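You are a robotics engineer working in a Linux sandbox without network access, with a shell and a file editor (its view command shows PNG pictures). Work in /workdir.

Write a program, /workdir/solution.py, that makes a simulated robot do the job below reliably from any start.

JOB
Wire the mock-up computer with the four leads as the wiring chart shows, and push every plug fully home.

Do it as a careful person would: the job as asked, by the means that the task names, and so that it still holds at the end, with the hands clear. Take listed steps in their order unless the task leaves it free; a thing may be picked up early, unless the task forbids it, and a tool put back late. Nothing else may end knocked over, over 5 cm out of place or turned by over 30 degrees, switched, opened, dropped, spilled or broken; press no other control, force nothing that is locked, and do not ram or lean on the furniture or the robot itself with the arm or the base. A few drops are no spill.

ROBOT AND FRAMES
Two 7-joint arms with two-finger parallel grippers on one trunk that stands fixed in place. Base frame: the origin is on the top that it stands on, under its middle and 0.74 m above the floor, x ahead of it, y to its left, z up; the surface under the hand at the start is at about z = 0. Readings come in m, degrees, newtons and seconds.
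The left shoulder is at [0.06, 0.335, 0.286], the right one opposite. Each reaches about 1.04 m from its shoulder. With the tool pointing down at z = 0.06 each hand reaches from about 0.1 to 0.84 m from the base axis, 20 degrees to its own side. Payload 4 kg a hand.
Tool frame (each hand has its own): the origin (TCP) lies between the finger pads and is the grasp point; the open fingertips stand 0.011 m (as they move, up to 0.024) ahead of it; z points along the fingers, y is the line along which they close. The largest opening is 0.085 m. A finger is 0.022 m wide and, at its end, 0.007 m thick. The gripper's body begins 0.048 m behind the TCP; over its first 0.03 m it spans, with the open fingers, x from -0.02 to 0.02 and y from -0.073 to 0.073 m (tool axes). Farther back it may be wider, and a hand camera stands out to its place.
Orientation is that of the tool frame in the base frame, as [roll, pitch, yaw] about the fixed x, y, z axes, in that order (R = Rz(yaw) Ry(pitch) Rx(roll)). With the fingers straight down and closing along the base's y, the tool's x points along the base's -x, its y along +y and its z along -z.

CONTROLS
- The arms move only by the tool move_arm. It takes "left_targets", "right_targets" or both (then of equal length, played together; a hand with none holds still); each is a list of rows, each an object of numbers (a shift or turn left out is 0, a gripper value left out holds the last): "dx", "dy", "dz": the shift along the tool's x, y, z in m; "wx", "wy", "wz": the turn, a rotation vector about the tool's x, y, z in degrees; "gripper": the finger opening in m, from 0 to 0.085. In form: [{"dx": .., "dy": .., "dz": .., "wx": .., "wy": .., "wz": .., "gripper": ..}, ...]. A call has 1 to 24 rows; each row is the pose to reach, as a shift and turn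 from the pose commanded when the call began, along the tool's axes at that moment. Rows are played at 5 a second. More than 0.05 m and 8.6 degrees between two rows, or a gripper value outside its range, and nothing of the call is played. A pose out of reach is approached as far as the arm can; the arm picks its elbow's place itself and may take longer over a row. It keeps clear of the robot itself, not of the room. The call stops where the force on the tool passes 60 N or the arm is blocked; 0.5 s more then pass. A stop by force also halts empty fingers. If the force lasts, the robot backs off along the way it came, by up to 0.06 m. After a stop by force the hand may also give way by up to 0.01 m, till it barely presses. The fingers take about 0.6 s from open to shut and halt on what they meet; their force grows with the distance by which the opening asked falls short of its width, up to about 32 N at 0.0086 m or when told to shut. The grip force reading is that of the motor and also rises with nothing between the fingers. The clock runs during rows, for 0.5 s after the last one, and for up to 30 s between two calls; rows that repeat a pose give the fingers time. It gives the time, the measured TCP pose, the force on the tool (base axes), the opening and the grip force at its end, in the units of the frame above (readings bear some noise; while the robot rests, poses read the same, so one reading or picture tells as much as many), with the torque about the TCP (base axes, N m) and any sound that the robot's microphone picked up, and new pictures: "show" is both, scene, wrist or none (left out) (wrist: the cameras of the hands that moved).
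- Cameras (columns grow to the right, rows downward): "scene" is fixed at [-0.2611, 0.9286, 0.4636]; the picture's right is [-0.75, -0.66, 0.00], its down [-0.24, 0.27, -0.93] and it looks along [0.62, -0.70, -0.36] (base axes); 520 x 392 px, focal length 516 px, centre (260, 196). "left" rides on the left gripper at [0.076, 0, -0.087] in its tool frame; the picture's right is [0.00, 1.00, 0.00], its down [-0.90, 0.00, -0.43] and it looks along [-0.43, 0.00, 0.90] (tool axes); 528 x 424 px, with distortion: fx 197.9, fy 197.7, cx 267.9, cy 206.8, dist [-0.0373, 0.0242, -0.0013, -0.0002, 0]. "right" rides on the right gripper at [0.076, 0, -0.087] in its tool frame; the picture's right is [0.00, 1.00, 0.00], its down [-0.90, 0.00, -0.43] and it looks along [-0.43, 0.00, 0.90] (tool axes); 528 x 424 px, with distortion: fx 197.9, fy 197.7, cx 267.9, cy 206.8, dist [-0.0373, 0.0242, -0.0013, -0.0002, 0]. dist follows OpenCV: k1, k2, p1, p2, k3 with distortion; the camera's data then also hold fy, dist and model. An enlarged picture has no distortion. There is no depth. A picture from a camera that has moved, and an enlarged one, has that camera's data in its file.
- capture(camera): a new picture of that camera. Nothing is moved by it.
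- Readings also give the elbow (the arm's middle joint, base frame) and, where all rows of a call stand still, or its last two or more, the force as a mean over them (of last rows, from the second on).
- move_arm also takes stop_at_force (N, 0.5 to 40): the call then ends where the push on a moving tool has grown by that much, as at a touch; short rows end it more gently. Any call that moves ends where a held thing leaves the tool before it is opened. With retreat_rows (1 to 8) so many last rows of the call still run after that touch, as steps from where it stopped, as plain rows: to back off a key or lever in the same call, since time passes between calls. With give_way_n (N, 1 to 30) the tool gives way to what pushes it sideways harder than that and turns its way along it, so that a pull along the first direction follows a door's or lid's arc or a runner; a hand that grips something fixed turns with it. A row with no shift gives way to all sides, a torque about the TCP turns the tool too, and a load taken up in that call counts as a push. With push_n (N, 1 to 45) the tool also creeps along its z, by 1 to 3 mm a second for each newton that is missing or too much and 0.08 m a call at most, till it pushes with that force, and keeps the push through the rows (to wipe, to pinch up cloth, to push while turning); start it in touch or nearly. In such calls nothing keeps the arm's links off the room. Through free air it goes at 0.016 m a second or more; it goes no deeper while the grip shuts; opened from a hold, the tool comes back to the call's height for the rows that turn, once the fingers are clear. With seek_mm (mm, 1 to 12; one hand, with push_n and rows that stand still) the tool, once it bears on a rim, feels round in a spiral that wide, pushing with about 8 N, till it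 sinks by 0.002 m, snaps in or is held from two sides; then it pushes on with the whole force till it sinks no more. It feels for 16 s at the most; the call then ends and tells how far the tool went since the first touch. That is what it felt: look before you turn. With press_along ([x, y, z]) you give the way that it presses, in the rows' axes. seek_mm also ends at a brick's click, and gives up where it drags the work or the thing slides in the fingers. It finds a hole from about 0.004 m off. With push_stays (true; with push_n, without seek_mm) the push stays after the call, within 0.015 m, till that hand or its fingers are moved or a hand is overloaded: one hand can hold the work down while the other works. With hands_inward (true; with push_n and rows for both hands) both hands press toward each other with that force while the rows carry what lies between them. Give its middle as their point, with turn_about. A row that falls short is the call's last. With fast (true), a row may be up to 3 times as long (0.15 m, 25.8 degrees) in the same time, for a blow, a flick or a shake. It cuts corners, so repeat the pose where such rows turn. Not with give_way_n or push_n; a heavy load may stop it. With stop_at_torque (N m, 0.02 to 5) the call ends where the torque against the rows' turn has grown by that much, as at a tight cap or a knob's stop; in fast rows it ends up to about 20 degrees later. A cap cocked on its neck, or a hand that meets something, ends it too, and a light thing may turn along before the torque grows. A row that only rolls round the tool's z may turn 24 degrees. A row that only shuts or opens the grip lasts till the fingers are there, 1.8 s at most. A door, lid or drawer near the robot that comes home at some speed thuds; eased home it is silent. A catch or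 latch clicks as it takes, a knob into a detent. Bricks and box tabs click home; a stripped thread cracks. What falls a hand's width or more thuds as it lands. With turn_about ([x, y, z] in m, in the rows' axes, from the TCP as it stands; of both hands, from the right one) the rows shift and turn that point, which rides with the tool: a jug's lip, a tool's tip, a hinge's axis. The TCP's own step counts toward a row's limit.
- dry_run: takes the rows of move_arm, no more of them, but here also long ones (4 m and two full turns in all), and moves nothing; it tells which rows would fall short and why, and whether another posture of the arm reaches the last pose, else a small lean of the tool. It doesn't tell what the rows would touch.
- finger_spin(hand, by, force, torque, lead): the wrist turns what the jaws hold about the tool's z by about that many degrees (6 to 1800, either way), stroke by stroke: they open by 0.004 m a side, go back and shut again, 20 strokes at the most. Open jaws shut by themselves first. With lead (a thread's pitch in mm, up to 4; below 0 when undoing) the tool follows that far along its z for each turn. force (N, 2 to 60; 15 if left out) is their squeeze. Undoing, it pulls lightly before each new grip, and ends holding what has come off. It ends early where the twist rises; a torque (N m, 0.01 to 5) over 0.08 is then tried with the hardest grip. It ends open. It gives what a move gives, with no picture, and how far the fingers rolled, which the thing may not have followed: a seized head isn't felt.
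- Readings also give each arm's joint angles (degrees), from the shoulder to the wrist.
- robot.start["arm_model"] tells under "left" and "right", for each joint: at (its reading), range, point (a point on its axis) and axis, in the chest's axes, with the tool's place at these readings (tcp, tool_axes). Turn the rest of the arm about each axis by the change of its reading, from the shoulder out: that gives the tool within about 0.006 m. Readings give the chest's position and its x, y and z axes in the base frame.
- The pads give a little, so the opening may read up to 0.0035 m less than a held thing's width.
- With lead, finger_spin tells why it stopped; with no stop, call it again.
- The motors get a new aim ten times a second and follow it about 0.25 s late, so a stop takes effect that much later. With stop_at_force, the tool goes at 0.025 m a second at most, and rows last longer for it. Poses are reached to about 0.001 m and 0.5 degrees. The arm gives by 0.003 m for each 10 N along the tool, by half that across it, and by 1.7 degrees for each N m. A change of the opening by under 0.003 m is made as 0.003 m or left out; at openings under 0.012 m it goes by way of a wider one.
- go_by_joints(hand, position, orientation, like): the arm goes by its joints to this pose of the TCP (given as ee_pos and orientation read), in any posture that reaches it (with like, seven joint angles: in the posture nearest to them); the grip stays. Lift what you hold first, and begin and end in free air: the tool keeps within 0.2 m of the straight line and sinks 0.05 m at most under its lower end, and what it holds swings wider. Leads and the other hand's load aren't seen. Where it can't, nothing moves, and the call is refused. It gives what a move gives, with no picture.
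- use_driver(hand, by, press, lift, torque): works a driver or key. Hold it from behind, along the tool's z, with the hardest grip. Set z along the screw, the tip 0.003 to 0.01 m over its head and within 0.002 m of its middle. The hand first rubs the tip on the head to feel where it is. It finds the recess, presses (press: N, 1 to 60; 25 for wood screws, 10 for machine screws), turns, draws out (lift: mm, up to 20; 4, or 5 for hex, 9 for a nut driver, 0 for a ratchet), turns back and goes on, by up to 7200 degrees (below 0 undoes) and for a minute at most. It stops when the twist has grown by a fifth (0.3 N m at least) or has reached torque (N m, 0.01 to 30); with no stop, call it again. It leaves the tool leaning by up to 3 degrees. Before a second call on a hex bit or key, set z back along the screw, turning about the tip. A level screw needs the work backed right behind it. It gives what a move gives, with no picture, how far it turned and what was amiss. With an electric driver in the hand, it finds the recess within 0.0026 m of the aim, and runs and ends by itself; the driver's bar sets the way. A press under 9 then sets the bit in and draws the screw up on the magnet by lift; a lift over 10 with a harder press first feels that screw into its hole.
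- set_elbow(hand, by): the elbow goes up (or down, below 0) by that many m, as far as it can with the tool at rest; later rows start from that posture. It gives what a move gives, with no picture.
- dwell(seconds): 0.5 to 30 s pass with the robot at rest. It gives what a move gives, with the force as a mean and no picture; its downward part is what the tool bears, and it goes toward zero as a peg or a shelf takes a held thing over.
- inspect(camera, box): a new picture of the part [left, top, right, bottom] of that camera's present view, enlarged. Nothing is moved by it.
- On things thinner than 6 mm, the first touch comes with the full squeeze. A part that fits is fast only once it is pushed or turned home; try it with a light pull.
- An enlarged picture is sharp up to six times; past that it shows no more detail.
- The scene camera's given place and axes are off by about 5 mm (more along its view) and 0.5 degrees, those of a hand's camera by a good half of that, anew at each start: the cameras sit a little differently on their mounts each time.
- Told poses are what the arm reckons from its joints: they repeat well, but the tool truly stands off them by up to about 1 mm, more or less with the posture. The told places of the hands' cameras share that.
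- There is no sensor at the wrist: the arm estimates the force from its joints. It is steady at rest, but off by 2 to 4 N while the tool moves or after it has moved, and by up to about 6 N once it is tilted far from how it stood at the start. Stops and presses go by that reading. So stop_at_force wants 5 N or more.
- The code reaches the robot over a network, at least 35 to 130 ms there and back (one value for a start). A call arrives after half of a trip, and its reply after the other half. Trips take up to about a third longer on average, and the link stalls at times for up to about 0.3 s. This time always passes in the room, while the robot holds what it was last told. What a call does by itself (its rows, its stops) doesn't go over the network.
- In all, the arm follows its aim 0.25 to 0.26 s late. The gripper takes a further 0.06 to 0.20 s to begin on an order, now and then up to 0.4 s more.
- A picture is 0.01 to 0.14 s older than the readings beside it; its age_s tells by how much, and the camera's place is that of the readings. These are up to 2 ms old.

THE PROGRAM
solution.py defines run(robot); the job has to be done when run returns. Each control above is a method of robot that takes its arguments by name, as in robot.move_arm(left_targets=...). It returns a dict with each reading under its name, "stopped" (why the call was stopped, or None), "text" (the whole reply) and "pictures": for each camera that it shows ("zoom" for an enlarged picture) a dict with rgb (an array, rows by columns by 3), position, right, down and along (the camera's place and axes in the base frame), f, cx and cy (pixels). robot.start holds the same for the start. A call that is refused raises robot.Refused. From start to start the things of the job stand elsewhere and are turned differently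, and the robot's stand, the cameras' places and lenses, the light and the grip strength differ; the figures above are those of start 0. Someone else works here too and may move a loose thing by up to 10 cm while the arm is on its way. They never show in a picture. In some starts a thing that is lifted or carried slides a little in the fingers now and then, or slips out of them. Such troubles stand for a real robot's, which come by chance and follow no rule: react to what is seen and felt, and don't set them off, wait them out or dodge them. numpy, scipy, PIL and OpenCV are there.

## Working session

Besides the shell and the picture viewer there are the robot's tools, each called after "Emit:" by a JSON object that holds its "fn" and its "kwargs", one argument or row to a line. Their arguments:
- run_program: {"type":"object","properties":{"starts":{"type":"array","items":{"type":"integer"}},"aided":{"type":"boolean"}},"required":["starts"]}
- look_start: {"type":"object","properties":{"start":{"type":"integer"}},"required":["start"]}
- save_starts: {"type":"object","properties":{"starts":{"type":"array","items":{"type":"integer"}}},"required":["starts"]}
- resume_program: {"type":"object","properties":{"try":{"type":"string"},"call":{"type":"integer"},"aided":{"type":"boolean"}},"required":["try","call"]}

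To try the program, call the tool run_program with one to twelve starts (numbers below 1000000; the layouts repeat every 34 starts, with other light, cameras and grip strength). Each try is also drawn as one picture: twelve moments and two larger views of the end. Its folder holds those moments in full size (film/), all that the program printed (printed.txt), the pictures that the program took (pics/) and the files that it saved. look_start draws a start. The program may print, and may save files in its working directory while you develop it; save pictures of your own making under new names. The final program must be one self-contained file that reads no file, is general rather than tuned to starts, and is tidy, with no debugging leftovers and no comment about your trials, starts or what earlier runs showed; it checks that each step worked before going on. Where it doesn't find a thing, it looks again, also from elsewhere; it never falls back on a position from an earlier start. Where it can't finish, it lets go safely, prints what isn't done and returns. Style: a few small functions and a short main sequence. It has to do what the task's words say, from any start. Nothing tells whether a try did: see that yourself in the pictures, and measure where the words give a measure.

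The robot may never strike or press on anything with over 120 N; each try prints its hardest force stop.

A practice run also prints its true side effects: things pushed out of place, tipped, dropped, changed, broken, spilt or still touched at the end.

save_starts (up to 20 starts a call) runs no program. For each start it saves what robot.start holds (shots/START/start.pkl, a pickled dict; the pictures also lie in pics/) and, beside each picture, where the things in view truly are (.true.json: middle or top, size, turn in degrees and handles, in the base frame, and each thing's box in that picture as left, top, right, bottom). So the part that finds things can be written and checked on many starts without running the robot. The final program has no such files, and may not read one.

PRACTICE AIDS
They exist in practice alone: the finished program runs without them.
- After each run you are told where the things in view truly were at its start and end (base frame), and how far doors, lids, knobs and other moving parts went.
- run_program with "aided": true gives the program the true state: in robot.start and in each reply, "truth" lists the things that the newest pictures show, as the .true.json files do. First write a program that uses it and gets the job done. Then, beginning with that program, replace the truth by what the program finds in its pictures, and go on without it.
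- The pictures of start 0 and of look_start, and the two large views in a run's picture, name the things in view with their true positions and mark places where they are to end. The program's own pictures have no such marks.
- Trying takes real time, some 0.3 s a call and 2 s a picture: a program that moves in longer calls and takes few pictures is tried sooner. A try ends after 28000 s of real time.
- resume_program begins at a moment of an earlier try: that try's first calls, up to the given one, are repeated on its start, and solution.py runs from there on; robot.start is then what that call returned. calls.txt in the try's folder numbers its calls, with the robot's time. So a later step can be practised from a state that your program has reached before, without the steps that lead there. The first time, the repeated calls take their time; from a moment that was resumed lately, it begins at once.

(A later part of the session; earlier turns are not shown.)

```bash
cd /workdir && cat build.sh && wc -l src/*.py && cat src/a_base.py src/b_see.py
```

```text
cd /workdir && cat src/a_base.py src/b_see.py src/c_hand.py src/d_job.py src/dbg.py > solution.py && python -c "import ast;ast.parse(open('solution.py').read())"
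  139 src/a_base.py
  208 src/b_see.py
   93 src/c_hand.py
  377 src/d_job.py
   41 src/dbg.py
   18 src/e3.py
   13 src/e4.py
  889 total
"""Wires the mock-up computer with its four leads, using the left arm and the camera on its hand."""
from collections import Counter, namedtuple
from functools import cached_property
from itertools import product

import cv2
import numpy as np
from scipy.optimize import least_squares
from scipy.spatial.transform import Rotation as Rot

MM = 0.001
X, Y, Z = np.eye(3)

# The rig's frame has its origin on the bench under the units' faces, x into them and y to the left.
# A plug's frame has its origin on the front of its body and x along its metal tip.
Lead = namedtuple('Lead', 'width height tip hole loop sockets')
LEADS = {
    'green': Lead(.011, .011, .014, (.0045, .0045), .13, ('COMPUTER SOUND', 'SPEAKER IN')),
    'yellow': Lead(.021, .011, .009, (.0152, .0057), .15, ('COMPUTER VIDEO', 'MONITOR IN')),
    'red': Lead(.012, .012, .009, (.0066, .0066), .18, ('BATTERY OUT', 'COMPUTER POWER')),
    'blue': Lead(.017, .010, .009, (.0132, .0057), .18, ('DRIVE DATA', 'COMPUTER USB')),
}
SOCKET_Y = {'DRIVE DATA': .177, 'MONITOR IN': -.157, 'COMPUTER VIDEO': .031, 'COMPUTER USB': .069,
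            'BATTERY OUT': .244, 'COMPUTER POWER': .107, 'COMPUTER SOUND': -.045, 'SPEAKER IN': -.277}
SOCKET_Z = .034
COLOUR_AT = {name: colour for colour, lead in LEADS.items() for name in lead.sockets}
BODY, RELIEF, CABLE = .0288, .0101, .004
MIDDLE = np.array([-.015, 0, 0])

FINGERTIP = .024
SHOULDER, WRIST, NEAREST = np.array([.06, .335, .286]), .31, .265
POSTURE = [-45, 20, -45, 120, -145, -50, -20]
OPEN, STANDOFF = .085, .035


class Setback(Exception):
    """A step didn't work."""


# ---------------------------------------------------------------- geometry

def rot(axis, degrees):
    return Rot.from_euler(axis, degrees, degrees=True)


def down(heading=0., lean=0.):
    """The tool pointing down, its camera behind it; with lean it points that far ahead."""
    return rot('z', heading) * rot('y', 180 - lean)


def lattice(*axes):
    """All combinations of the values; an axis with a single value takes no dimension."""
    return np.stack(np.meshgrid(*axes, indexing='ij'), -1).squeeze()


def span(low, high, step):
    return low + step * np.arange(round((high - low) / step) + 1)


class Pose:
    def __init__(self, at, turn=Rot.identity()):
        self.at, self.turn = np.array(at, float), turn

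    def __call__(self, points):
        return self.at + np.asarray(points) @ self.turn.as_matrix().T

    def __mul__(self, other):
        return Pose(self(other.at), self.turn * other.turn)

    def __add__(self, shift):
        return Pose(self.at + shift, self.turn)

    def inv(self):
        return Pose(-self.turn.inv().apply(self.at), self.turn.inv())

    def angles(self):
        """Roll, pitch and heading in degrees."""
        return self.turn.as_euler('xyz', degrees=True)


def headroom(tool):
    """How far the tool has to rise so that the wrist isn't too near the shoulder."""
    x, y, z = tool([0, 0, -WRIST]) - SHOULDER
    inside = NEAREST ** 2 - x * x - y * y
    return max(0., np.sqrt(inside) - z) if inside > 0 else 0.


class View:
    """A picture and its camera, corrected for how the camera sits on its mount."""

    def __init__(self, picture, mount, wood=None):
        self.picture, self.wood = picture, wood
        axes = np.array([picture['right'], picture['down'], picture['along']], float)
        self.centre = picture['position'] + mount[:3] @ axes
        self.axes = Rot.from_rotvec(mount[3:]).as_matrix() @ axes

    def project(self, points):
        lens = self.picture
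        x, y, z = np.moveaxis((points - self.centre) @ self.axes.T, -1, 0)
        x, y = x / z, y / z
        k1, k2, p1, p2, k3 = lens.get('dist', np.zeros(5))
        r2 = x * x + y * y
        gain = 1 + r2 * (k1 + r2 * (k2 + r2 * k3))
        u = x * gain + 2 * p1 * x * y + p2 * (r2 + 2 * x * x)
        v = y * gain + 2 * p2 * x * y + p1 * (r2 + 2 * y * y)
        return np.stack([lens['cx'] + lens['f'] * u, lens['cy'] + lens.get('fy', lens['f']) * v], -1)

    def scale(self, point):
        """Pixels to a metre at that point."""
        return self.picture['f'] / ((point - self.centre) @ self.axes[2])

    @cached_property
    def rgb(self):
        return cv2.GaussianBlur(self.picture['rgb'].astype(np.float32), (0, 0), .8)

    @cached_property
    def masks(self):
        """For each lead's colour the pixels that have it, judged against the bench's wood."""
        red, green, blue = np.moveaxis(np.log((self.rgb + 4) / self.wood), -1, 0)
        u, v = green - red, blue - green
        masks = {'red': (u < -.38) & (v > -.3), 'green': (u > .3) & (v < .15),
                 'blue': (u > .2) & (v > .5), 'yellow': (v < -.33) & (u > .15 * v - .1) & (u < .25)}
        return {colour: mask.astype(np.float32) for colour, mask in masks.items()}

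    def tint(self, colour):
        """An image that is high on that colour and about zero on the wood, in light or shade."""
        weights = {'red': (1, -1, 0), 'green': (-1, 1, 0), 'blue': (-.5, -.5, 1), 'yellow': (0, 1, -1)}
        return np.float32(self.rgb / self.wood @ weights[colour])

    def shows(self, colour, points):
        return sample(self.masks[colour], self.project(points))


def sample(image, pixels):
    """The image's values at those pixels; zero outside of it."""
    flat = pixels.reshape(len(pixels), -1, 2).astype(np.float32)
    return cv2.remap(image, flat, None, cv2.INTER_LINEAR).reshape(pixels.shape[:-1] + image.shape[2:])


# ---------------------------------------------------------------- seeing the rig

def unit_rim(inner, outer, inset):
    """Points that far inside the bottom, the back and the outer edge of a unit at the end of the rig."""
    across = np.linspace(inner, outer, 9)[1:-1]
    return ([(0, y, .02 + inset) for y in across] + [(.065 - inset, y, .063) for y in across]
            + [(x, outer - np.sign(outer) * inset, .063) for x in span(.008, .058, .01)])


def match_rig(view, near, reach, step):
    """The rig's pose that best fits its blue battery and its green speaker, and how well (0 to 1)."""
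    places = near + lattice(span(-reach[0], reach[0], step), span(-reach[1], reach[1], step), 0).reshape(-1, 1, 3)
    fit = 1
    for colour, edges in (('blue', (.222, .305)), ('green', (-.244, -.309))):
        contrast = [np.sign(inset) * view.shows(colour, places + unit_rim(*edges, inset * MM)).mean(1)
                    for inset in (-12, -8, -4, -1.5, 1.5, 4, 8, 12)]
        fit = fit * np.sqrt(np.clip(2 * np.mean(contrast, 0), 0, 1))
    return Pose(places[fit.argmax(), 0]), fit.max()


def socket_pose(rig, socket):
    return rig * Pose([0, SOCKET_Y[socket], SOCKET_Z])


def match_socket(view, rig, socket, reach):
    """The middle of a socket, a dark hole in a light rim, and how well it matches (0 to 1)."""
    step, rim = .1 * MM, .7 * MM
    wide, high = np.array(LEADS[COLOUR_AT[socket]].hole) / 2

    def patch(margin):
        return lattice(0, span(-wide - margin, wide + margin, step), span(-high - margin, high + margin, step))

    _, y, z = np.moveaxis(np.abs(patch(MM)), -1, 0)
    beyond = np.hypot(y, z) - wide if wide == high else np.maximum(y - wide, z - high)
    pattern = cv2.GaussianBlur(np.float32((beyond > 0) & (beyond < rim)), (0, 0), 1.2)
    used = np.float32((beyond > -1.5 * MM) & (beyond < rim))
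    face = socket_pose(rig, socket)
    grey = sample(view.rgb.mean(2), view.project(face(patch(MM + reach))))
    fit = np.nan_to_num(cv2.matchTemplate(grey, pattern, cv2.TM_CCOEFF_NORMED, mask=used), posinf=0, neginf=0)
    peak = np.array(np.unravel_index(fit.argmax(), fit.shape))
    return face(np.r_[0, peak * step - reach]), fit.max()


def adjust(rough, sightings):
    """The rig's pose and the camera's mounting error that best explain the sockets seen so far."""
    spread = np.r_[2 * MM, 2 * MM, 4 * MM, np.radians([.3] * 3), 6 * MM, 6 * MM, 1.]

    def unpack(values):
        values = values * spread
        return Pose(rough.at + [*values[6:8], 0], rot('z', values[8]) * rough.turn), values[:6]

    def misses(values):
        rig, mount = unpack(values)
        result = [values]
        for socket, picture, pixel in sightings:
            view, point = View(picture, mount), socket_pose(rig, socket).at
            result.append((view.project(point) - pixel) / view.scale(point) / (.15 * MM))
        return np.concatenate(result)

    return unpack(least_squares(misses, np.zeros(9), loss='soft_l1', f_scale=2).x)


# ---------------------------------------------------------------- seeing plugs and cables

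def match_plug(mask, width, headings):
    """For a map with a cell to the millimetre: how well a plug's middle fits at each cell, and its heading."""
    cells = lattice(span(-.04, .04, MM), span(-.04, .04, MM), 0)
    fits = []
    for heading in headings:
        x, y, _ = np.moveaxis(Pose(MIDDLE, rot('z', -heading))(cells), -1, 0)
        y = np.abs(y)
        body = (x < 0) & (x > -BODY) & (y < width / 2)
        tail = (x < -BODY - 2 * MM) & (x > -.048) & (y < 2 * MM)
        front = (x > 3 * MM) & (x < .011) & (y < 5 * MM)
        sides = (x < 0) & (x > -BODY) & (y > width / 2 + 3 * MM) & (y < width / 2 + 7 * MM)
        neck = (x < -BODY - 4 * MM) & (x > -.046) & (y > 6.5 * MM) & (y < .012)
        parts = ((body, .8), (tail, .2), (front, -.3), (sides, -.5), (neck, -.3))
        pattern = sum(weight * part / part.sum() for part, weight in parts)
        fits.append(cv2.filter2D(mask, -1, np.float32(pattern), borderType=cv2.BORDER_CONSTANT))
    return np.max(fits, 0), np.asarray(headings)[np.argmax(fits, 0)]


def plug_at(middle, heading):
    return Pose(middle, rot('z', heading)) * Pose(-MIDDLE)


def plug_corners(lead):
    """The corners of a plug's body and of its strain relief."""
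    def octagon(x, shrink, bevel):
        wide, high = lead.width / 2 - shrink - .15 * MM, lead.height / 2 - shrink - .1 * MM
        return [(x, a * (wide - cut), b * (high - bevel + cut)) for a, b, cut in product((1, -1), (1, -1), (0, bevel))]

    def circle(x, radius):
        return [(x, radius * np.cos(angle), radius * np.sin(angle)) for angle in np.arange(16) * np.pi / 8]

    body = octagon(0, 0, 1.45 * MM) + octagon(2.1 * MM - BODY, 0, 1.45 * MM) + octagon(-BODY, 1.2 * MM, 1.7 * MM)
    return np.array(body), np.array(circle(-BODY, 3.75 * MM) + circle(-BODY - RELIEF, 2.7 * MM))


def outline(view, lead, plug):
    """Points of the plug along its outline in the picture, and the outline's outward directions there."""
    hulls = []
    for corners in plug_corners(lead):
        pixels = np.float32(view.project(plug(corners)))
        order = cv2.convexHull(pixels, returnPoints=False)[:, 0]
        hulls.append((corners[order], pixels[order]))
    points, outward = [], []
    for (corners, pixels), (_, other) in zip(hulls, hulls[::-1]):
        for a, b, start, end in zip(corners, np.roll(corners, -1, 0), pixels, np.roll(pixels, -1, 0)):
            count = max(1, round(np.linalg.norm(b - a) / MM))
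            along = (end - start) / (np.linalg.norm(end - start) + 1e-9)
            for part in (np.arange(count) + .5) / count:
                if cv2.pointPolygonTest(other, (start + part * (end - start)).tolist(), True) < -1.5:
                    points.append(a + part * (b - a))
                    outward.append((along[1], -along[0]))
    return np.array(points), np.array(outward)


def find_edges(view, colour, pixels, outward, reach):
    """Where the colour ends along each of those directions, and whether it does within reach."""
    steps = span(-reach - 3, reach + 3, .5)
    lines = pixels[:, None] + steps[:, None] * outward[:, None]
    tint, mask = sample(view.tint(colour), lines), sample(view.masks[colour], lines)
    drop = (tint[:, 4:-8] - tint[:, 8:-4]) * (mask[:, :-12] > .5) * (mask[:, 12:] < .5)
    steps = steps[6:-6]
    best = (drop * (1 - .4 * np.abs(steps) / reach)).argmax(1)
    peak = drop[np.arange(len(drop)), best]
    weight = np.clip(drop - peak[:, None] / 2, 0, None) * (np.abs(steps - steps[best, None]) <= 2)
    return pixels + (weight @ steps / (weight.sum(1) + 1e-9))[:, None] * outward, peak > 0


def fit_plug(views, colour, guess, spread, ends_only=False):
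    """The plug's pose that fits its outlines, and the share of them that it explains.

    spread tells how far the guess may be off along (mm) and about (degrees) the plug's axes."""
    spread = np.r_[np.array(spread[:3]) * MM, np.radians(spread[3:])]

    def moved(change):
        change = change * spread
        return guess * Pose(MIDDLE + change[:3], Rot.from_rotvec(change[3:])) * Pose(-MIDDLE)

    def misses(change):
        plug = moved(change)
        return np.concatenate([((view.project(plug(points)) - edges) * outward).sum(1) / view.scale(plug.at)
                               for view, points, outward, edges in seen])

    change = np.zeros(6)
    for reach in np.array([5, 3, 1.5, .8, .6]) * MM:
        plug, seen, total = moved(change), [], 0
        for view in views:
            points, outward = outline(view, LEADS[colour], plug)
            edges, found = find_edges(view, colour, view.project(plug(points)), outward, reach * view.scale(plug.at))
            used = np.abs(points[:, 0] + .014) > (.0125 if ends_only else -1)
            seen.append((view, points[used & found], outward[used & found], edges[used & found]))
            total += used.sum()
        change = least_squares(lambda c: np.r_[np.arcsinh(misses(c) / (.2 * reach)), c], change).x
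    return moved(change), (np.abs(misses(change)) < .35 * MM).sum() / total


def measure_plug(views, colour, near):
    """The pose of the plug that lies near that point, from close views, and how well it fits."""
    lead, best = LEADS[colour], []
    for height in span(lead.height / 2, .04, .008):
        cells = lattice(near[0] + span(-.06, .06, MM), near[1] + span(-.06, .06, MM), height)
        mask = np.mean([view.shows(colour, cells) for view in views], 0)
        fit, heading = match_plug(mask, lead.width, span(-180, 172, 8))
        fit -= 5 * np.linalg.norm((cells - near)[..., :2], axis=-1) + 2 * height
        cell = np.unravel_index(fit.argmax(), fit.shape)
        best.append((fit[cell], plug_at(cells[cell], heading[cell])))
    return fit_plug(views, colour, max(best, key=lambda found: found[0])[1], (5, 5, 5, 5, 15, 8))


def cable_points(views, colour, plug):
    """For each colour, points on the cables around the plug, at the height where the views agree on them."""
    middle = plug([-.04, 0, 0])
    cells = lattice(middle[0] + span(-.06, .06, 2 * MM), middle[1] + span(-.06, .06, 2 * MM), span(-.008, .046, 2 * MM))
    pixels, hidden = [view.project(cells) for view in views], []
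    for view, at in zip(views, pixels):
        shape = np.zeros(view.rgb.shape[:2], np.float32)
        for corners in plug_corners(LEADS[colour]):
            cv2.fillConvexPoly(shape, cv2.convexHull(np.int32(view.project(plug(corners)).round())), 1)
        margin = 2 * round(1.5 * MM * view.scale(plug.at)) + 1
        hidden.append(sample(cv2.dilate(shape, np.ones((margin, margin))), at) > .5)
    points = {}
    for other in LEADS:
        seen = np.array([sample(view.masks[other], at) > .5 for view, at in zip(views, pixels)])
        if other == colour:
            seen &= ~np.array(hidden)
        solid = (seen | hidden).all(0) & (seen.sum(0) >= 2)
        found = solid.sum(2) >= 2
        points[other] = (cells * solid[..., None]).sum(2)[found] / solid.sum(2)[found, None]
        points[other][points[other][:, 2] < 6 * MM, 2] = CABLE / 2
    return points


def follow_cable(points, plug):
    """Poses along the first stretch of a plug's own cable."""
    here, ahead = plug([-BODY - RELIEF, 0, 0]), plug.turn.apply(X)
    for _ in range(7):
        guess = here - 8 * MM * ahead
        near = points[np.linalg.norm((points - guess)[:, :2], axis=1) < 6 * MM]
        found = near.mean(0) if len(near) >= 4 else guess
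        ahead = ahead + (here - found) * [1, 1, 0] / (8 * MM)
        here, ahead = found, ahead / np.linalg.norm(ahead)
        if len(near) >= 4:
            yield Pose(here, rot('z', np.degrees(np.arctan2(ahead[1], ahead[0]))))
```

```bash
cd /workdir && cat src/c_hand.py src/dbg.py
```

```text
# ---------------------------------------------------------------- the arm

class Hand:
    """One arm, with the pose it was last told (aim) and its latest readings."""

    def __init__(self, robot, side):
        self.robot, self.side = robot, side
        self.read(robot.start)
        self.aim = self.pose
        self.lens = robot.start['pictures'][side]
        axes = np.transpose([self.lens[key] for key in ('right', 'down', 'along')])
        self.camera = self.pose.inv() * Pose(self.lens['position'], Rot.from_matrix(axes))
        self.mount, self.wood = np.zeros(6), None

    def read(self, reply):
        turn = rot('xyz', reply[self.side + '_orientation'])
        self.pose = Pose(reply[self.side + '_ee_pos'], turn)
        self.force = np.array(reply[self.side + '_ft_force'])
        self.opening = reply[self.side + '_gripper_width']
        self.snapped = any(line.startswith('heard') and 'snap' in line for line in reply['text'].splitlines())
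        self.stopped = reply.get('stopped')

    def play(self, poses, grip=None, **options):
        """Plays the poses as rows; tells whether it got through them."""
        for first in range(0, len(poses), 24):
            steps = [self.aim.inv() * pose for pose in poses[first:first + 24]]
            rows = [dict(zip(('dx', 'dy', 'dz', 'wx', 'wy', 'wz'),
                             np.r_[step.at, step.turn.as_rotvec(degrees=True)].tolist())) for step in steps]
            if grip is not None:
                rows[0]['gripper'] = float(grip)
            self.read(self.robot.move_arm(**{self.side + '_targets': rows}, **options))
            self.aim = self.pose if self.stopped else self.aim * steps[-1]
            if self.stopped:
                return False
        return True

    def move(self, *goals, step=.03, hold=1, **options):
        """Goes through the goals on straight lines; tells whether it arrived."""
        poses = [self.aim]
        for goal in goals:
            start = poses[-1]
            shift, turn = goal.at - start.at, (goal.turn * start.turn.inv()).as_rotvec()
            count = int(max(np.linalg.norm(shift) / step, np.degrees(np.linalg.norm(turn)) / 7)) + 1
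            poses += [Pose(start.at + part * shift, Rot.from_rotvec(part * turn) * start.turn)
                      for part in np.arange(1, count + 1) / count]
        if not self.play(poses[1:] + poses[-1:] * hold, **options):
            return False
        miss = self.aim.inv() * self.pose
        if np.linalg.norm(miss.at) > 7 * MM or miss.turn.magnitude() > np.radians(4):
            return False
        self.aim = self.pose
        return True

    def travel(self, goal, **options):
        """Goes to a pose in free air, or above it, and over the zone that is too near the shoulder."""
        start = self.aim
        turn = (goal.turn * start.turn.inv()).as_rotvec()
        way = [Pose(start.at + part * (goal.at - start.at), Rot.from_rotvec(part * turn) * start.turn)
               for part in np.linspace(0, 1, 2 + int(np.linalg.norm(goal.at - start.at) / .06))[1:]]
        return self.move(*[pose + headroom(pose) * Z for pose in way], **options)

    def squeeze(self, opening):
        self.play([self.aim] * 4, grip=opening)

    def take_posture(self):
        """Turns the wrist over: in that posture the arm reaches the whole rig."""
        for start, goal in product((.3, .2, .1), (.05, .12, -.02)):
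            self.move(Pose([.33, start, .36], down()))
            try:
                self.read(self.robot.go_by_joints(hand=self.side, position=[.33, goal, .33],
                                                  orientation=[180, 0, 180], like=POSTURE))
            except self.robot.Refused:
                continue
            self.aim = self.pose
            return
        raise Setback('the arm found no way into its working posture')

    def look(self, box=None):
        if box is None:
            return View(self.robot.capture(camera=self.side)['pictures'][self.side], self.mount, self.wood)
        return View(self.robot.inspect(camera=self.side, box=box)['pictures']['zoom'], self.mount, self.wood)

    def look_at(self, point, radius):
        """An enlarged picture of what lies within about that radius of the point."""
        camera = self.pose * self.camera
        right, below, along = camera.turn.as_matrix().T
        view = View(dict(self.lens, position=camera.at, right=right, down=below, along=along), self.mount)
        size = np.array(self.lens['rgb'].shape[1::-1])
        half = np.clip(radius * view.scale(point), 35, 200) * size / size[1]
        middle = np.clip(view.project(point), half, size - half)
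        return self.look(np.r_[middle - half, middle + half].round().astype(int).tolist())




# ---- development logging (not part of the final program)
import pickle as _pickle, inspect as _inspect
LOG = []
np.set_printoptions(precision=3, suppress=True, linewidth=200)
_look = Hand.look
def _logged_look(self, box=None):
    view = _look(self, box)
    names = [f.function for f in _inspect.stack(0)[1:6] if f.function not in ('look_at', '<listcomp>')]
    pic = dict(view.picture); pic['rgb'] = cv2.imencode('.png', pic['rgb'])[1]
    LOG.append(dict(tag=names[0], by=names[1], picture=pic, mount=self.mount.copy(), at=self.pose.at, turn=self.pose.turn.as_quat(), opening=self.opening, truth=getattr(self.robot, 'truth', None), call=self.robot.calls))
    return view
Hand.look = _logged_look
class Spy:
    def __init__(self, robot):
        self._robot, self.calls = robot, 0
        self.start, self.Refused = robot.start, robot.Refused
    def __getattr__(self, name):
        f = getattr(self._robot, name)
        def call(**kw):
            self.calls += 1
            r = f(**kw)
            if 'left_joint angles' in r: self.last = r
            if 'truth' in r: self.truth = r['truth']
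            if r.get('stopped'): note('   [call %d stopped: %s]' % (self.calls, r['stopped'][:90]))
            h = [l for l in r['text'].splitlines() if l.startswith('heard') and 'snap' not in l]
            if h: note('   [call %d %s]' % (self.calls, h))
            return r
        return call
_run = run
def run(robot):
    try: _run(Spy(robot))
    finally: _pickle.dump(LOG, open('log.pkl', 'wb')); open('notes.txt', 'w').write('\n'.join(NOTES))
trace = []
def note(*a):
    NOTES.append(' '.join(' '.join(str(np.round(x, 3 if np.abs(x).max() < 1 else 1) if isinstance(x, np.ndarray) else x).split()) for x in a))
NOTES = []
_print = print
def print(*a):
    note(*a); _print(*a)
```

```bash
cd /workdir && cat src/d_job.py
```

```text
# ---------------------------------------------------------------- looking around

def find_rig(hand):
    """The rig's rough pose, from above."""
    for y in (.2, .35, .05):
        hand.travel(Pose([.32, y, .36], down(lean=12)))
        view = hand.look()
        bench = lattice(span(.25, .34, .005), span(.07, .35, .005), 0)
        hand.wood = view.wood = np.median(sample(view.rgb, view.project(bench)), (0, 1))
        rig, fit = match_rig(view, [.43, .2, 0], (.14, .32), 4 * MM)
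        if fit > .2:
            hand.travel(Pose(rig([-.09, 0, .27]), down()))
            rig, fit = match_rig(hand.look(), rig.at, (.025, .025), MM)
        if fit > .3:
            yield rig


def measure_rig(hand):
    """The rig's exact pose from close views of its sockets, which also calibrate the camera."""
    stations = ((0, .10, .06), (-30, .05, .07), (30, .05, .07), (0, .01, .07))
    for rough in find_rig(hand):
        rig, sightings, hand.mount = rough, [], np.zeros(6)
        for socket, (heading, back, up) in zip(SOCKET_Y, stations[:1] + stations * 2):
            middle = socket_pose(rig, socket).at
            hand.travel(Pose(middle, down(heading)) * Pose([back, 0, -up]))
            view = hand.look_at(middle, .03)
            found, fit = match_socket(view, rig, socket, .014 if len(sightings) < 2 else .005)
            note('socket', socket, (found - middle) * 1000, round(fit, 2))
            if fit > .8:
                sightings.append((socket, view.picture, view.project(found)))
                rig, hand.mount = adjust(rough, sightings)
        note('rig', rough.at, rig.at * 1000, rig.angles(), hand.mount[:3] * 1000, np.degrees(hand.mount[3:]))
        if len(sightings) >= 6:
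            return rig
    raise Setback('the rig was not found')


def under_loop(colour, points, margin):
    """Whether points (rig's frame) lie in or by the loop that this lead makes once it is wired."""
    left, right = (SOCKET_Y[socket] for socket in LEADS[colour].sockets)
    across = np.abs(points[..., 1] - (left + right) / 2) / ((left - right) / 2 + margin)
    back = np.clip(-points[..., 0] - .04, 0, None) / (LEADS[colour].loop - .04 + margin)
    return across ** 1.7 + back ** 1.7 < 1


class Bench:
    """A map of the leads in front of the rig, and the loose plugs in it (rig's frame)."""
    SPINE = np.array([[.009, 0, 0], MIDDLE, [-BODY, 0, 0]])

    def __init__(self, hand, rig, wired, shift):
        self.rig, self.wired = rig, wired
        self.cells = lattice(span(-.33, -.012, MM), span(-.42, .42, MM), .007)
        views = []
        for side in (1, -1):
            hand.travel(Pose(rig(shift + [-.10, side * .17, .25]), down()), grip=OPEN)
            hand.aim = hand.pose
            views.append(hand.look_at(rig([-.15, side * .19, 0]), .2))
        self.maps = {colour: np.where(self.cells[..., 1] > 0, *(view.shows(colour, rig(self.cells)) for view in views))
                     for colour in LEADS}
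        self.plugs = {colour: self.find_plugs(colour) for colour in LEADS}

    def find_plugs(self, colour):
        wanted, plugs = len(set(LEADS[colour].sockets) - self.wired), []
        if wanted:
            fit, heading = match_plug(self.maps[colour], LEADS[colour].width, span(-180, 170, 10))
            fit[self.cells[..., 0] > -.022] = 0
        while len(plugs) < wanted and fit.max() > .4:
            cell = np.unravel_index(fit.argmax(), fit.shape)
            plugs.append(plug_at(self.cells[cell], heading[cell]))
            note('   seen', colour, self.cells[cell][:2], heading[cell], round(float(fit.max()), 2))
            for x in (-.015, -.03):
                fit[np.linalg.norm(self.cells - plugs[-1]([x, 0, 0]), axis=-1) < .014] = 0
        return sorted(plugs, key=lambda plug: -plug(MIDDLE)[1])

    def in_the_way(self, colour):
        """The other leads' loose plugs that this lead would cover."""
        return [(other, plug) for other in LEADS if other != colour for plug in self.plugs[other]
                if under_loop(colour, plug(self.SPINE), .015).any()]

    def free_spot(self, colour, plug, heading, held):
        """The nearest pose for that plug, with that heading, where nothing covers it now or later."""
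        start, lead = plug(MIDDLE), LEADS[colour]
        spots = lattice(span(-.25, -.06, .01), span(-.29, .30, .01), lead.height / 2).reshape(-1, 3)
        shape = plug_at(np.zeros(3), heading)
        cost = np.linalg.norm(spots - start, axis=1)
        for other in LEADS:
            earlier = list(LEADS).index(other) < list(LEADS).index(colour)
            if other != colour and (earlier or self.wired & set(LEADS[other].sockets)):
                cost += .5 * under_loop(other, spots[:, None] + shape(self.SPINE), .035).any(1)
            for place in (neighbour(MIDDLE) for neighbour in self.plugs[other]):
                if other != colour or np.linalg.norm(place - start) > .012:
                    gap = np.linalg.norm(spots - place, axis=1)
                    cost += 20 * np.clip(.05 - gap, 0, None)
                    if other == colour:
                        cost += (gap > .25) + .1 * ((spots[:, 1] - place[1]) * np.sign(start[1] - place[1]) < .03)
        for socket in self.wired & set(lead.sockets):
            cost += np.linalg.norm(spots - [-.02, SOCKET_Y[socket], 0], axis=1) > .27
        others = np.float32(sum(self.maps[other] for other in LEADS if other != colour))
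        footprint = spots[:, None] + shape(lattice(span(-.035, .01, 3 * MM), span(-.021, .021, 3 * MM), 0).reshape(-1, 3))
        cost += .6 * sample(others, (footprint - self.cells[0, 0])[..., 1::-1] / MM).mean(1)
        poses = [self.rig * (shape + spot) for spot in spots]
        cost += [(headroom(pose * held.inv()) > 0) + .3 * (np.hypot(*pose(MIDDLE)[:2]) < .21)
                 + .1 * (headroom(pose * Pose([-.015, 0, .02], down(lean=-12))) > 0) for pose in poses]
        return poses[cost.argmin()]


def look_closely(hand, colour, plug):
    """The plug's exact pose and the cables around it, from three views."""
    middle, views = plug([-.03, 0, 0]) * [1, 1, 0], []
    for station in ([-.02, .05, .2], [-.11, 0, .2], [-.02, -.05, .2]):
        hand.travel(Pose(middle + station - down().apply(hand.camera.at), down()))
        views.append(hand.look_at(middle, .06))
    plug, fit = measure_plug(views, colour, plug(MIDDLE))
    note('  close', colour, plug.at * 1000, plug.angles(), round(fit, 2))
    if fit < .45:
        raise Setback(f'the {colour} plug is not where it was seen')
    return plug, cable_points(views, colour, plug)


# ---------------------------------------------------------------- picking up and putting down

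Grasp = namedtuple('Grasp', 'cost tool held width opening direct')


def hits_rig(rig, tool, opening):
    corners = np.r_[lattice((-.011, .011), (-.007 - opening / 2, .007 + opening / 2), (FINGERTIP, -.01)).reshape(-1, 3),
                    lattice((-.02, .02), (-.06, .06), -.045).reshape(-1, 3),
                    lattice((-.04, .10), (-.04, .04), -.08).reshape(-1, 3)]
    x, _, z = (rig.inv() * tool)(corners).T
    return ((x > -.016) & (z < .018) | (x > -.003) & (z < .067) | (x > .035) & (z < .14)).any()


def plan_grasp(rig, colour, plug, cables, socket, by_cable):
    """The best grasp: on the body, fit for plugging in if possible, else on a free stretch of the cable."""
    lead, grasps = LEADS[colour], []
    plug = Pose(plug.at, rot('xyz', plug.angles() * [0, 1, 1]))
    holds = [(plug * Pose(MIDDLE), lead.width, 10 * by_cable)]
    holds += [(hold, CABLE, 4 + .2 * index) for index, hold in enumerate(follow_cable(cables[colour], plug))]
    for (hold, width, cost), lean, about, raised in product(holds, range(-36, 37, 4), (0, 180), (0, 1)):
        on_body, opening = width > CABLE, width + 8 * MM
        slope = np.radians(lean)
        depth = (lead.height / 2 - (3 + 2 * raised) * MM if on_body else 2 * MM) - .011 * abs(np.sin(slope))
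        back = np.clip(-.029 * np.tan(slope), 0, .009) * (about == 0)
        tool = hold * Pose([-back, 0, -depth], down(about, lean)) * Pose([0, 0, -FINGERTIP])
        tool += Z * max(0, MM - tool([[.011, 0, FINGERTIP], [-.011, 0, FINGERTIP]])[:, 2].min())
        heading = (hold.angles()[2] + about + 180) % 360 - 180
        if not -165 < heading < min(100, 95 + 100 * tool.at[1]) or headroom(tool) or hits_rig(rig, tool, opening):
            continue
        held = tool.inv() * plug
        direct = bool(socket and on_body and about == 0 and -18 < lean < 10
                      and not headroom(tool_for(rig, socket, held, STANDOFF)))
        x, y, z = tool.inv()(np.concatenate([cables[c] for c in LEADS if on_body or c != colour])).T
        touched = (np.abs(x) < .012) & (np.abs(y) < opening / 2 + 6 * MM) & (z < FINGERTIP + CABLE / 2)
        cost += .5 * touched.sum() + .02 * abs(lean) + .3 * raised + about / 180 + 2 * (not direct)
        grasps.append(Grasp(cost, tool, held, width, opening, direct))
    if not grasps:
        raise Setback(f'the {colour} plug is out of reach')
    return min(grasps, key=lambda grasp: grasp.cost)


def take(hand, grasp):
    tool = grasp.tool
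    above = tool + .015 * Z
    if not (hand.travel(tool + .09 * Z, grip=grasp.opening) and hand.move(above) and hand.move(above)):
        raise Setback('the hand did not get over the plug')
    hand.move(tool, step=5 * MM, stop_at_force=8)
    if hand.pose.at[2] - tool.at[2] > 2.5 * MM:
        raise Setback('something is in the way of the fingers')
    held = hand.pose.inv() * tool * grasp.held
    hand.squeeze(0)
    note('  took', round(hand.opening * 1000, 1), (held.at - grasp.held.at) * 1000)
    if not holding(hand, grasp.width):
        raise Setback('the fingers did not close on the plug')
    return Pose(held.at * [1, 0, 1] + grasp.held.at * Y, grasp.held.turn)


def holding(hand, width):
    return -3 * MM < hand.opening - width < 2 * MM


def put_down(hand, spot, held, lift):
    """Carries what the hand holds to the spot, that far above the bench, and lowers it."""
    tool = spot * held.inv()
    hand.move(Pose(hand.pose.at + Z * max(0, tool.at[2] + lift - hand.pose.at[2]), hand.pose.turn))
    hand.travel(tool + lift * Z)
    hand.move(tool + min(lift, .015) * Z)
    hand.move(tool + MM * Z, step=5 * MM, stop_at_force=8)


def let_go(hand):
    """Opens the fingers a little and rises clear."""
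    hand.squeeze(min(OPEN, hand.opening + 8 * MM))
    hand.move(hand.pose + Z * np.clip(.13 - hand.pose.at[2], 0, None))


def set_aside(hand, bench, colour, plug, grasp):
    """Moves a plug to where it can be picked up well: lifted by its body, or dragged by its cable."""
    held = take(hand, grasp)
    plug = bench.rig.inv() * plug
    heading, lift = plug.angles()[2], 4 * MM
    if grasp.width > CABLE:
        backwards = grasp.held.turn.apply(X)[0] > 0
        heading, lift = 30 if backwards else np.clip(heading, -30, 30), .06
    spot = bench.free_spot(colour, plug, heading, held)
    note('  aside', colour, (bench.rig.inv() * spot)(MIDDLE), heading, lift)
    put_down(hand, spot, held, lift)
    let_go(hand)


# ---------------------------------------------------------------- plugging in

def tool_for(rig, socket, held, gap):
    """The tool's pose with the held plug's tip that far in front of the socket."""
    return socket_pose(rig, socket) * Pose([-gap - LEADS[COLOUR_AT[socket]].tip, 0, 0]) * held.inv()


def check_hold(hand, colour, held):
    """Where the plug sits in the fingers now: it may have slid."""
    if not holding(hand, LEADS[colour].width):
        raise Setback(f'the {colour} plug slipped out')
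    expected = hand.pose * held
    views = [hand.look_at(expected(MIDDLE), .028)]
    firm, firm_fit = fit_plug(views, colour, expected, (1.5, 1.5, .3, .3, 1, 1.5), ends_only=True)
    slid, slid_fit = fit_plug(views, colour, expected, (5, 1.5, 3, .5, 10, 1.5), ends_only=True)
    for name, p, f in (('firm', firm, firm_fit), ('slid', slid, slid_fit)): note('  ', name, (expected.inv() * p).at * 1000, (expected.inv() * p).angles(), round(f, 2))
    plug = slid if slid_fit > firm_fit + .12 else firm
    if max(firm_fit, slid_fit) < .5 or (expected.inv() * plug).turn.magnitude() > np.radians(20):
        raise Setback(f'the {colour} plug sits badly in the fingers')
    return hand.pose.inv() * plug


def push(hand, touch, inward, tip):
    """Pushes the plug in from just before the touching pose; tells whether it went home.

    The arm gives under the load, so each step turns the tool back and yields to side forces."""
    home, side = False, np.zeros(3)
    for _ in range(24):
        turn = touch.turn * hand.pose.turn.inv() * hand.aim.turn
        if not hand.play([Pose(hand.aim.at + 2.5 * MM * inward + .2 * MM * side, turn)] * 2):
            break
        load, depth = -hand.force @ inward, (hand.pose.at - touch.at) @ inward
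        side = (hand.force + load * inward) * (load > 5)
        trace.append((round(depth * 1000, 1), round(load), *side[1:].round().astype(int).tolist()))
        home = hand.snapped or (depth > tip - 2 * MM and load > 28)
        if home or load > (34 if depth > 2 * MM else 20):
            break
    note('   push', home, ' '.join('%s/%s(%s,%s)' % t for t in trace)); trace.clear()
    hand.move(hand.pose)
    return home


def plug_in(hand, rig, socket, held):
    """Aims the held plug at the socket and pushes it home, feeling around the aim if it misses."""
    colour, inward = COLOUR_AT[socket], rig.turn.apply(X)
    for offset in ((0, 0), (0, 1.8), (0, -1.8), (1.5, 0), (-1.5, 0), (0, 3.6), (0, -3.6)):
        hand.move(tool_for(rig, socket, held, STANDOFF))
        held = check_hold(hand, colour, held)
        if not hand.move(tool_for(rig, socket, held, .008)):
            raise Setback(f'the hand did not get to {socket}')
        middle = socket_pose(rig, socket).at
        found, fit = match_socket(hand.look_at(middle, .025), rig, socket, 2.5 * MM)
        note('   aim', offset, (found - middle) * 1000, round(fit, 2))
        touch = tool_for(rig, socket, held, 0) + (found - middle) * (fit > .8) + np.r_[0, offset] * MM
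        hand.move(touch + -4 * MM * inward)
        hand.move(touch + -1.5 * MM * inward)
        if push(hand, touch, inward, LEADS[colour].tip):
            return let_go(hand)
    raise Setback(f'the {colour} plug does not go into {socket}')


def is_home(hand, rig, socket):
    """Looks whether the socket's plug is fully home; one that stands out is pushed in again."""
    colour, seat = COLOUR_AT[socket], socket_pose(rig, socket)
    for again in (True, True, False):
        hand.travel(Pose(seat([-.025, 0, .085]), down()), grip=.05)
        plug, fit = fit_plug([hand.look_at(seat(MIDDLE), .035)], colour, seat * Pose([-2 * MM, 0, 0]), (4, 1, .3, 1, 2, 3))
        note('  home?', socket, (seat.inv() * plug).at * 1000, (seat.inv() * plug).angles(), round(fit, 2))
        if fit < .4:
            return False
        if (seat.inv() * plug).at[0] > -2.8 * MM:
            return True
        if again:
            width = LEADS[colour].width
            tool = plug * Pose([-.017, 0, .021], down(lean=-4))
            plug_in(hand, rig, socket, take(hand, Grasp(0, tool, tool.inv() * plug, width, width + 8 * MM, True)))
    return False


def connect(hand, bench, socket, plug, grasp):
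    """Takes the plug to its socket. The first plug of a lead goes sideways first, so the other trails in the open."""
    rig, colour = bench.rig, COLOUR_AT[socket]
    held = take(hand, grasp)
    ready = tool_for(rig, socket, held, STANDOFF) + .05 * Z
    lifted = hand.pose + .07 * Z
    way = [ready]
    if not bench.wired & set(LEADS[colour].sockets):
        way.insert(0, ready + X * min(0, lifted.at[0] - ready.at[0]))
    try:
        if not (hand.move(lifted) and all(hand.travel(pose) for pose in way)):
            raise Setback(f'the {colour} plug did not get to {socket}')
        plug_in(hand, rig, socket, held)
    except Setback:
        if hand.opening > 2 * MM:
            hand.move(hand.pose + rig.turn.apply(X) * min(0, -.06 - rig.inv()(hand.pose.at)[0]))
            put_down(hand, bench.free_spot(colour, rig.inv() * plug, 0, held), held, .07)
        raise


# ---------------------------------------------------------------- the job

def choose_end(bench, colour):
    """The plug to take and its socket. A lead's first plug moves away from its second, so it doesn't kink."""
    sockets = [socket for socket in LEADS[colour].sockets if socket not in bench.wired]
    plugs = bench.plugs[colour]
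    if not plugs:
        raise Setback(f'no loose {colour} plug is in sight')
    if len(plugs) == 1:
        return plugs[0], min(sockets, key=lambda socket: abs(SOCKET_Y[socket] - plugs[0].at[1]))
    room = [SOCKET_Y[sockets[0]] - plugs[1].at[1], plugs[0].at[1] - SOCKET_Y[sockets[1]]]
    end = np.argmin(room) if min(room) > .06 else np.argmax(room)
    return plugs[end], sockets[end]


def work_on(hand, rig, wired, colour, setbacks, moves):
    """One step for this lead: a plug is moved out of its way, laid ready, or plugged in."""
    shift = np.array([(0, 0, 0), (-.05, .06, .03), (-.05, -.06, .03)][setbacks[colour] % 3])
    bench = Bench(hand, rig, wired, shift)
    plug, socket = choose_end(bench, colour)
    for other, blocking in bench.in_the_way(colour):
        if moves[other] < 5:
            colour, plug, socket = other, blocking, None
            break
    note('==', colour, socket, 'call', hand.robot.calls, 't', hand.robot.last['time'])
    moves[colour] += socket is None
    plug, cables = look_closely(hand, colour, rig * plug)
    grasp = plan_grasp(rig, colour, plug, cables, socket, by_cable=setbacks[colour] % 3 == 2)
    note('  grasp', round(grasp.cost, 2), grasp.width, grasp.direct, grasp.tool.at * 1000, grasp.tool.angles())
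    if not grasp.direct:
        return set_aside(hand, bench, colour, plug, grasp)
    connect(hand, bench, socket, plug, grasp)
    if not is_home(hand, rig, socket):
        raise Setback(f'the {colour} plug did not stay in {socket}')
    wired.add(socket)


def wire(hand, rig, wired):
    """Works through the leads, putting off one that gives trouble, and checks every plug at the end."""
    setbacks, moves = Counter(), Counter()
    for _ in range(50):
        unfinished = [colour for colour, lead in LEADS.items() if not wired >= set(lead.sockets)]
        colour = min(unfinished, key=lambda colour: setbacks[colour] // 4, default=None)
        try:
            if unfinished:
                work_on(hand, rig, wired, colour, setbacks, moves)
            if len(wired) == len(SOCKET_Y):
                wired -= {socket for socket in sorted(wired, key=SOCKET_Y.get) if not is_home(hand, rig, socket)}
        except Setback as setback:
            print(f'Trying again: {setback}.')
            setbacks[colour] += 1
            let_go(hand)
        else:
            if len(wired) == len(SOCKET_Y):
                return


def run(robot):
    hand, wired = Hand(robot, 'left'), set()
    try:
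        Hand(robot, 'right').move(Pose([.25, -.5, .42], down(-40)))
        hand.take_posture()
        wire(hand, measure_rig(hand), wired)
    except (Setback, robot.Refused) as trouble:
        print(f'Giving up: {trouble}.')
        let_go(hand)
    hand.travel(Pose([.3, hand.pose.at[1], .3], down()), grip=OPEN)
    missing = [socket for socket in SOCKET_Y if socket not in wired]
    print('Not done: no plug is home in ' + ', '.join(missing) + '.' if missing else 'All eight plugs are home.')
```

```bash
cd /workdir && sh build.sh && ls runs | tail -5 && cat lg.py && nproc
```

```text
012_start2
012_start24
012_start25
012_start33
012_start4
import pickle,cv2,numpy as np,glob
from tools_view import save,grid
np.set_printoptions(precision=3,suppress=True,linewidth=200)
def log(d):
    L=pickle.load(open(d+'/log.pkl','rb'))
    for e in L:
        if 'picture' in e: e['picture']['rgb']=cv2.imdecode(e['picture']['rgb'],1)
    return L
def runs(n): return sorted(glob.glob('runs/%03d_start*'%n),key=lambda d:int(d.split('start')[1]))
2
```

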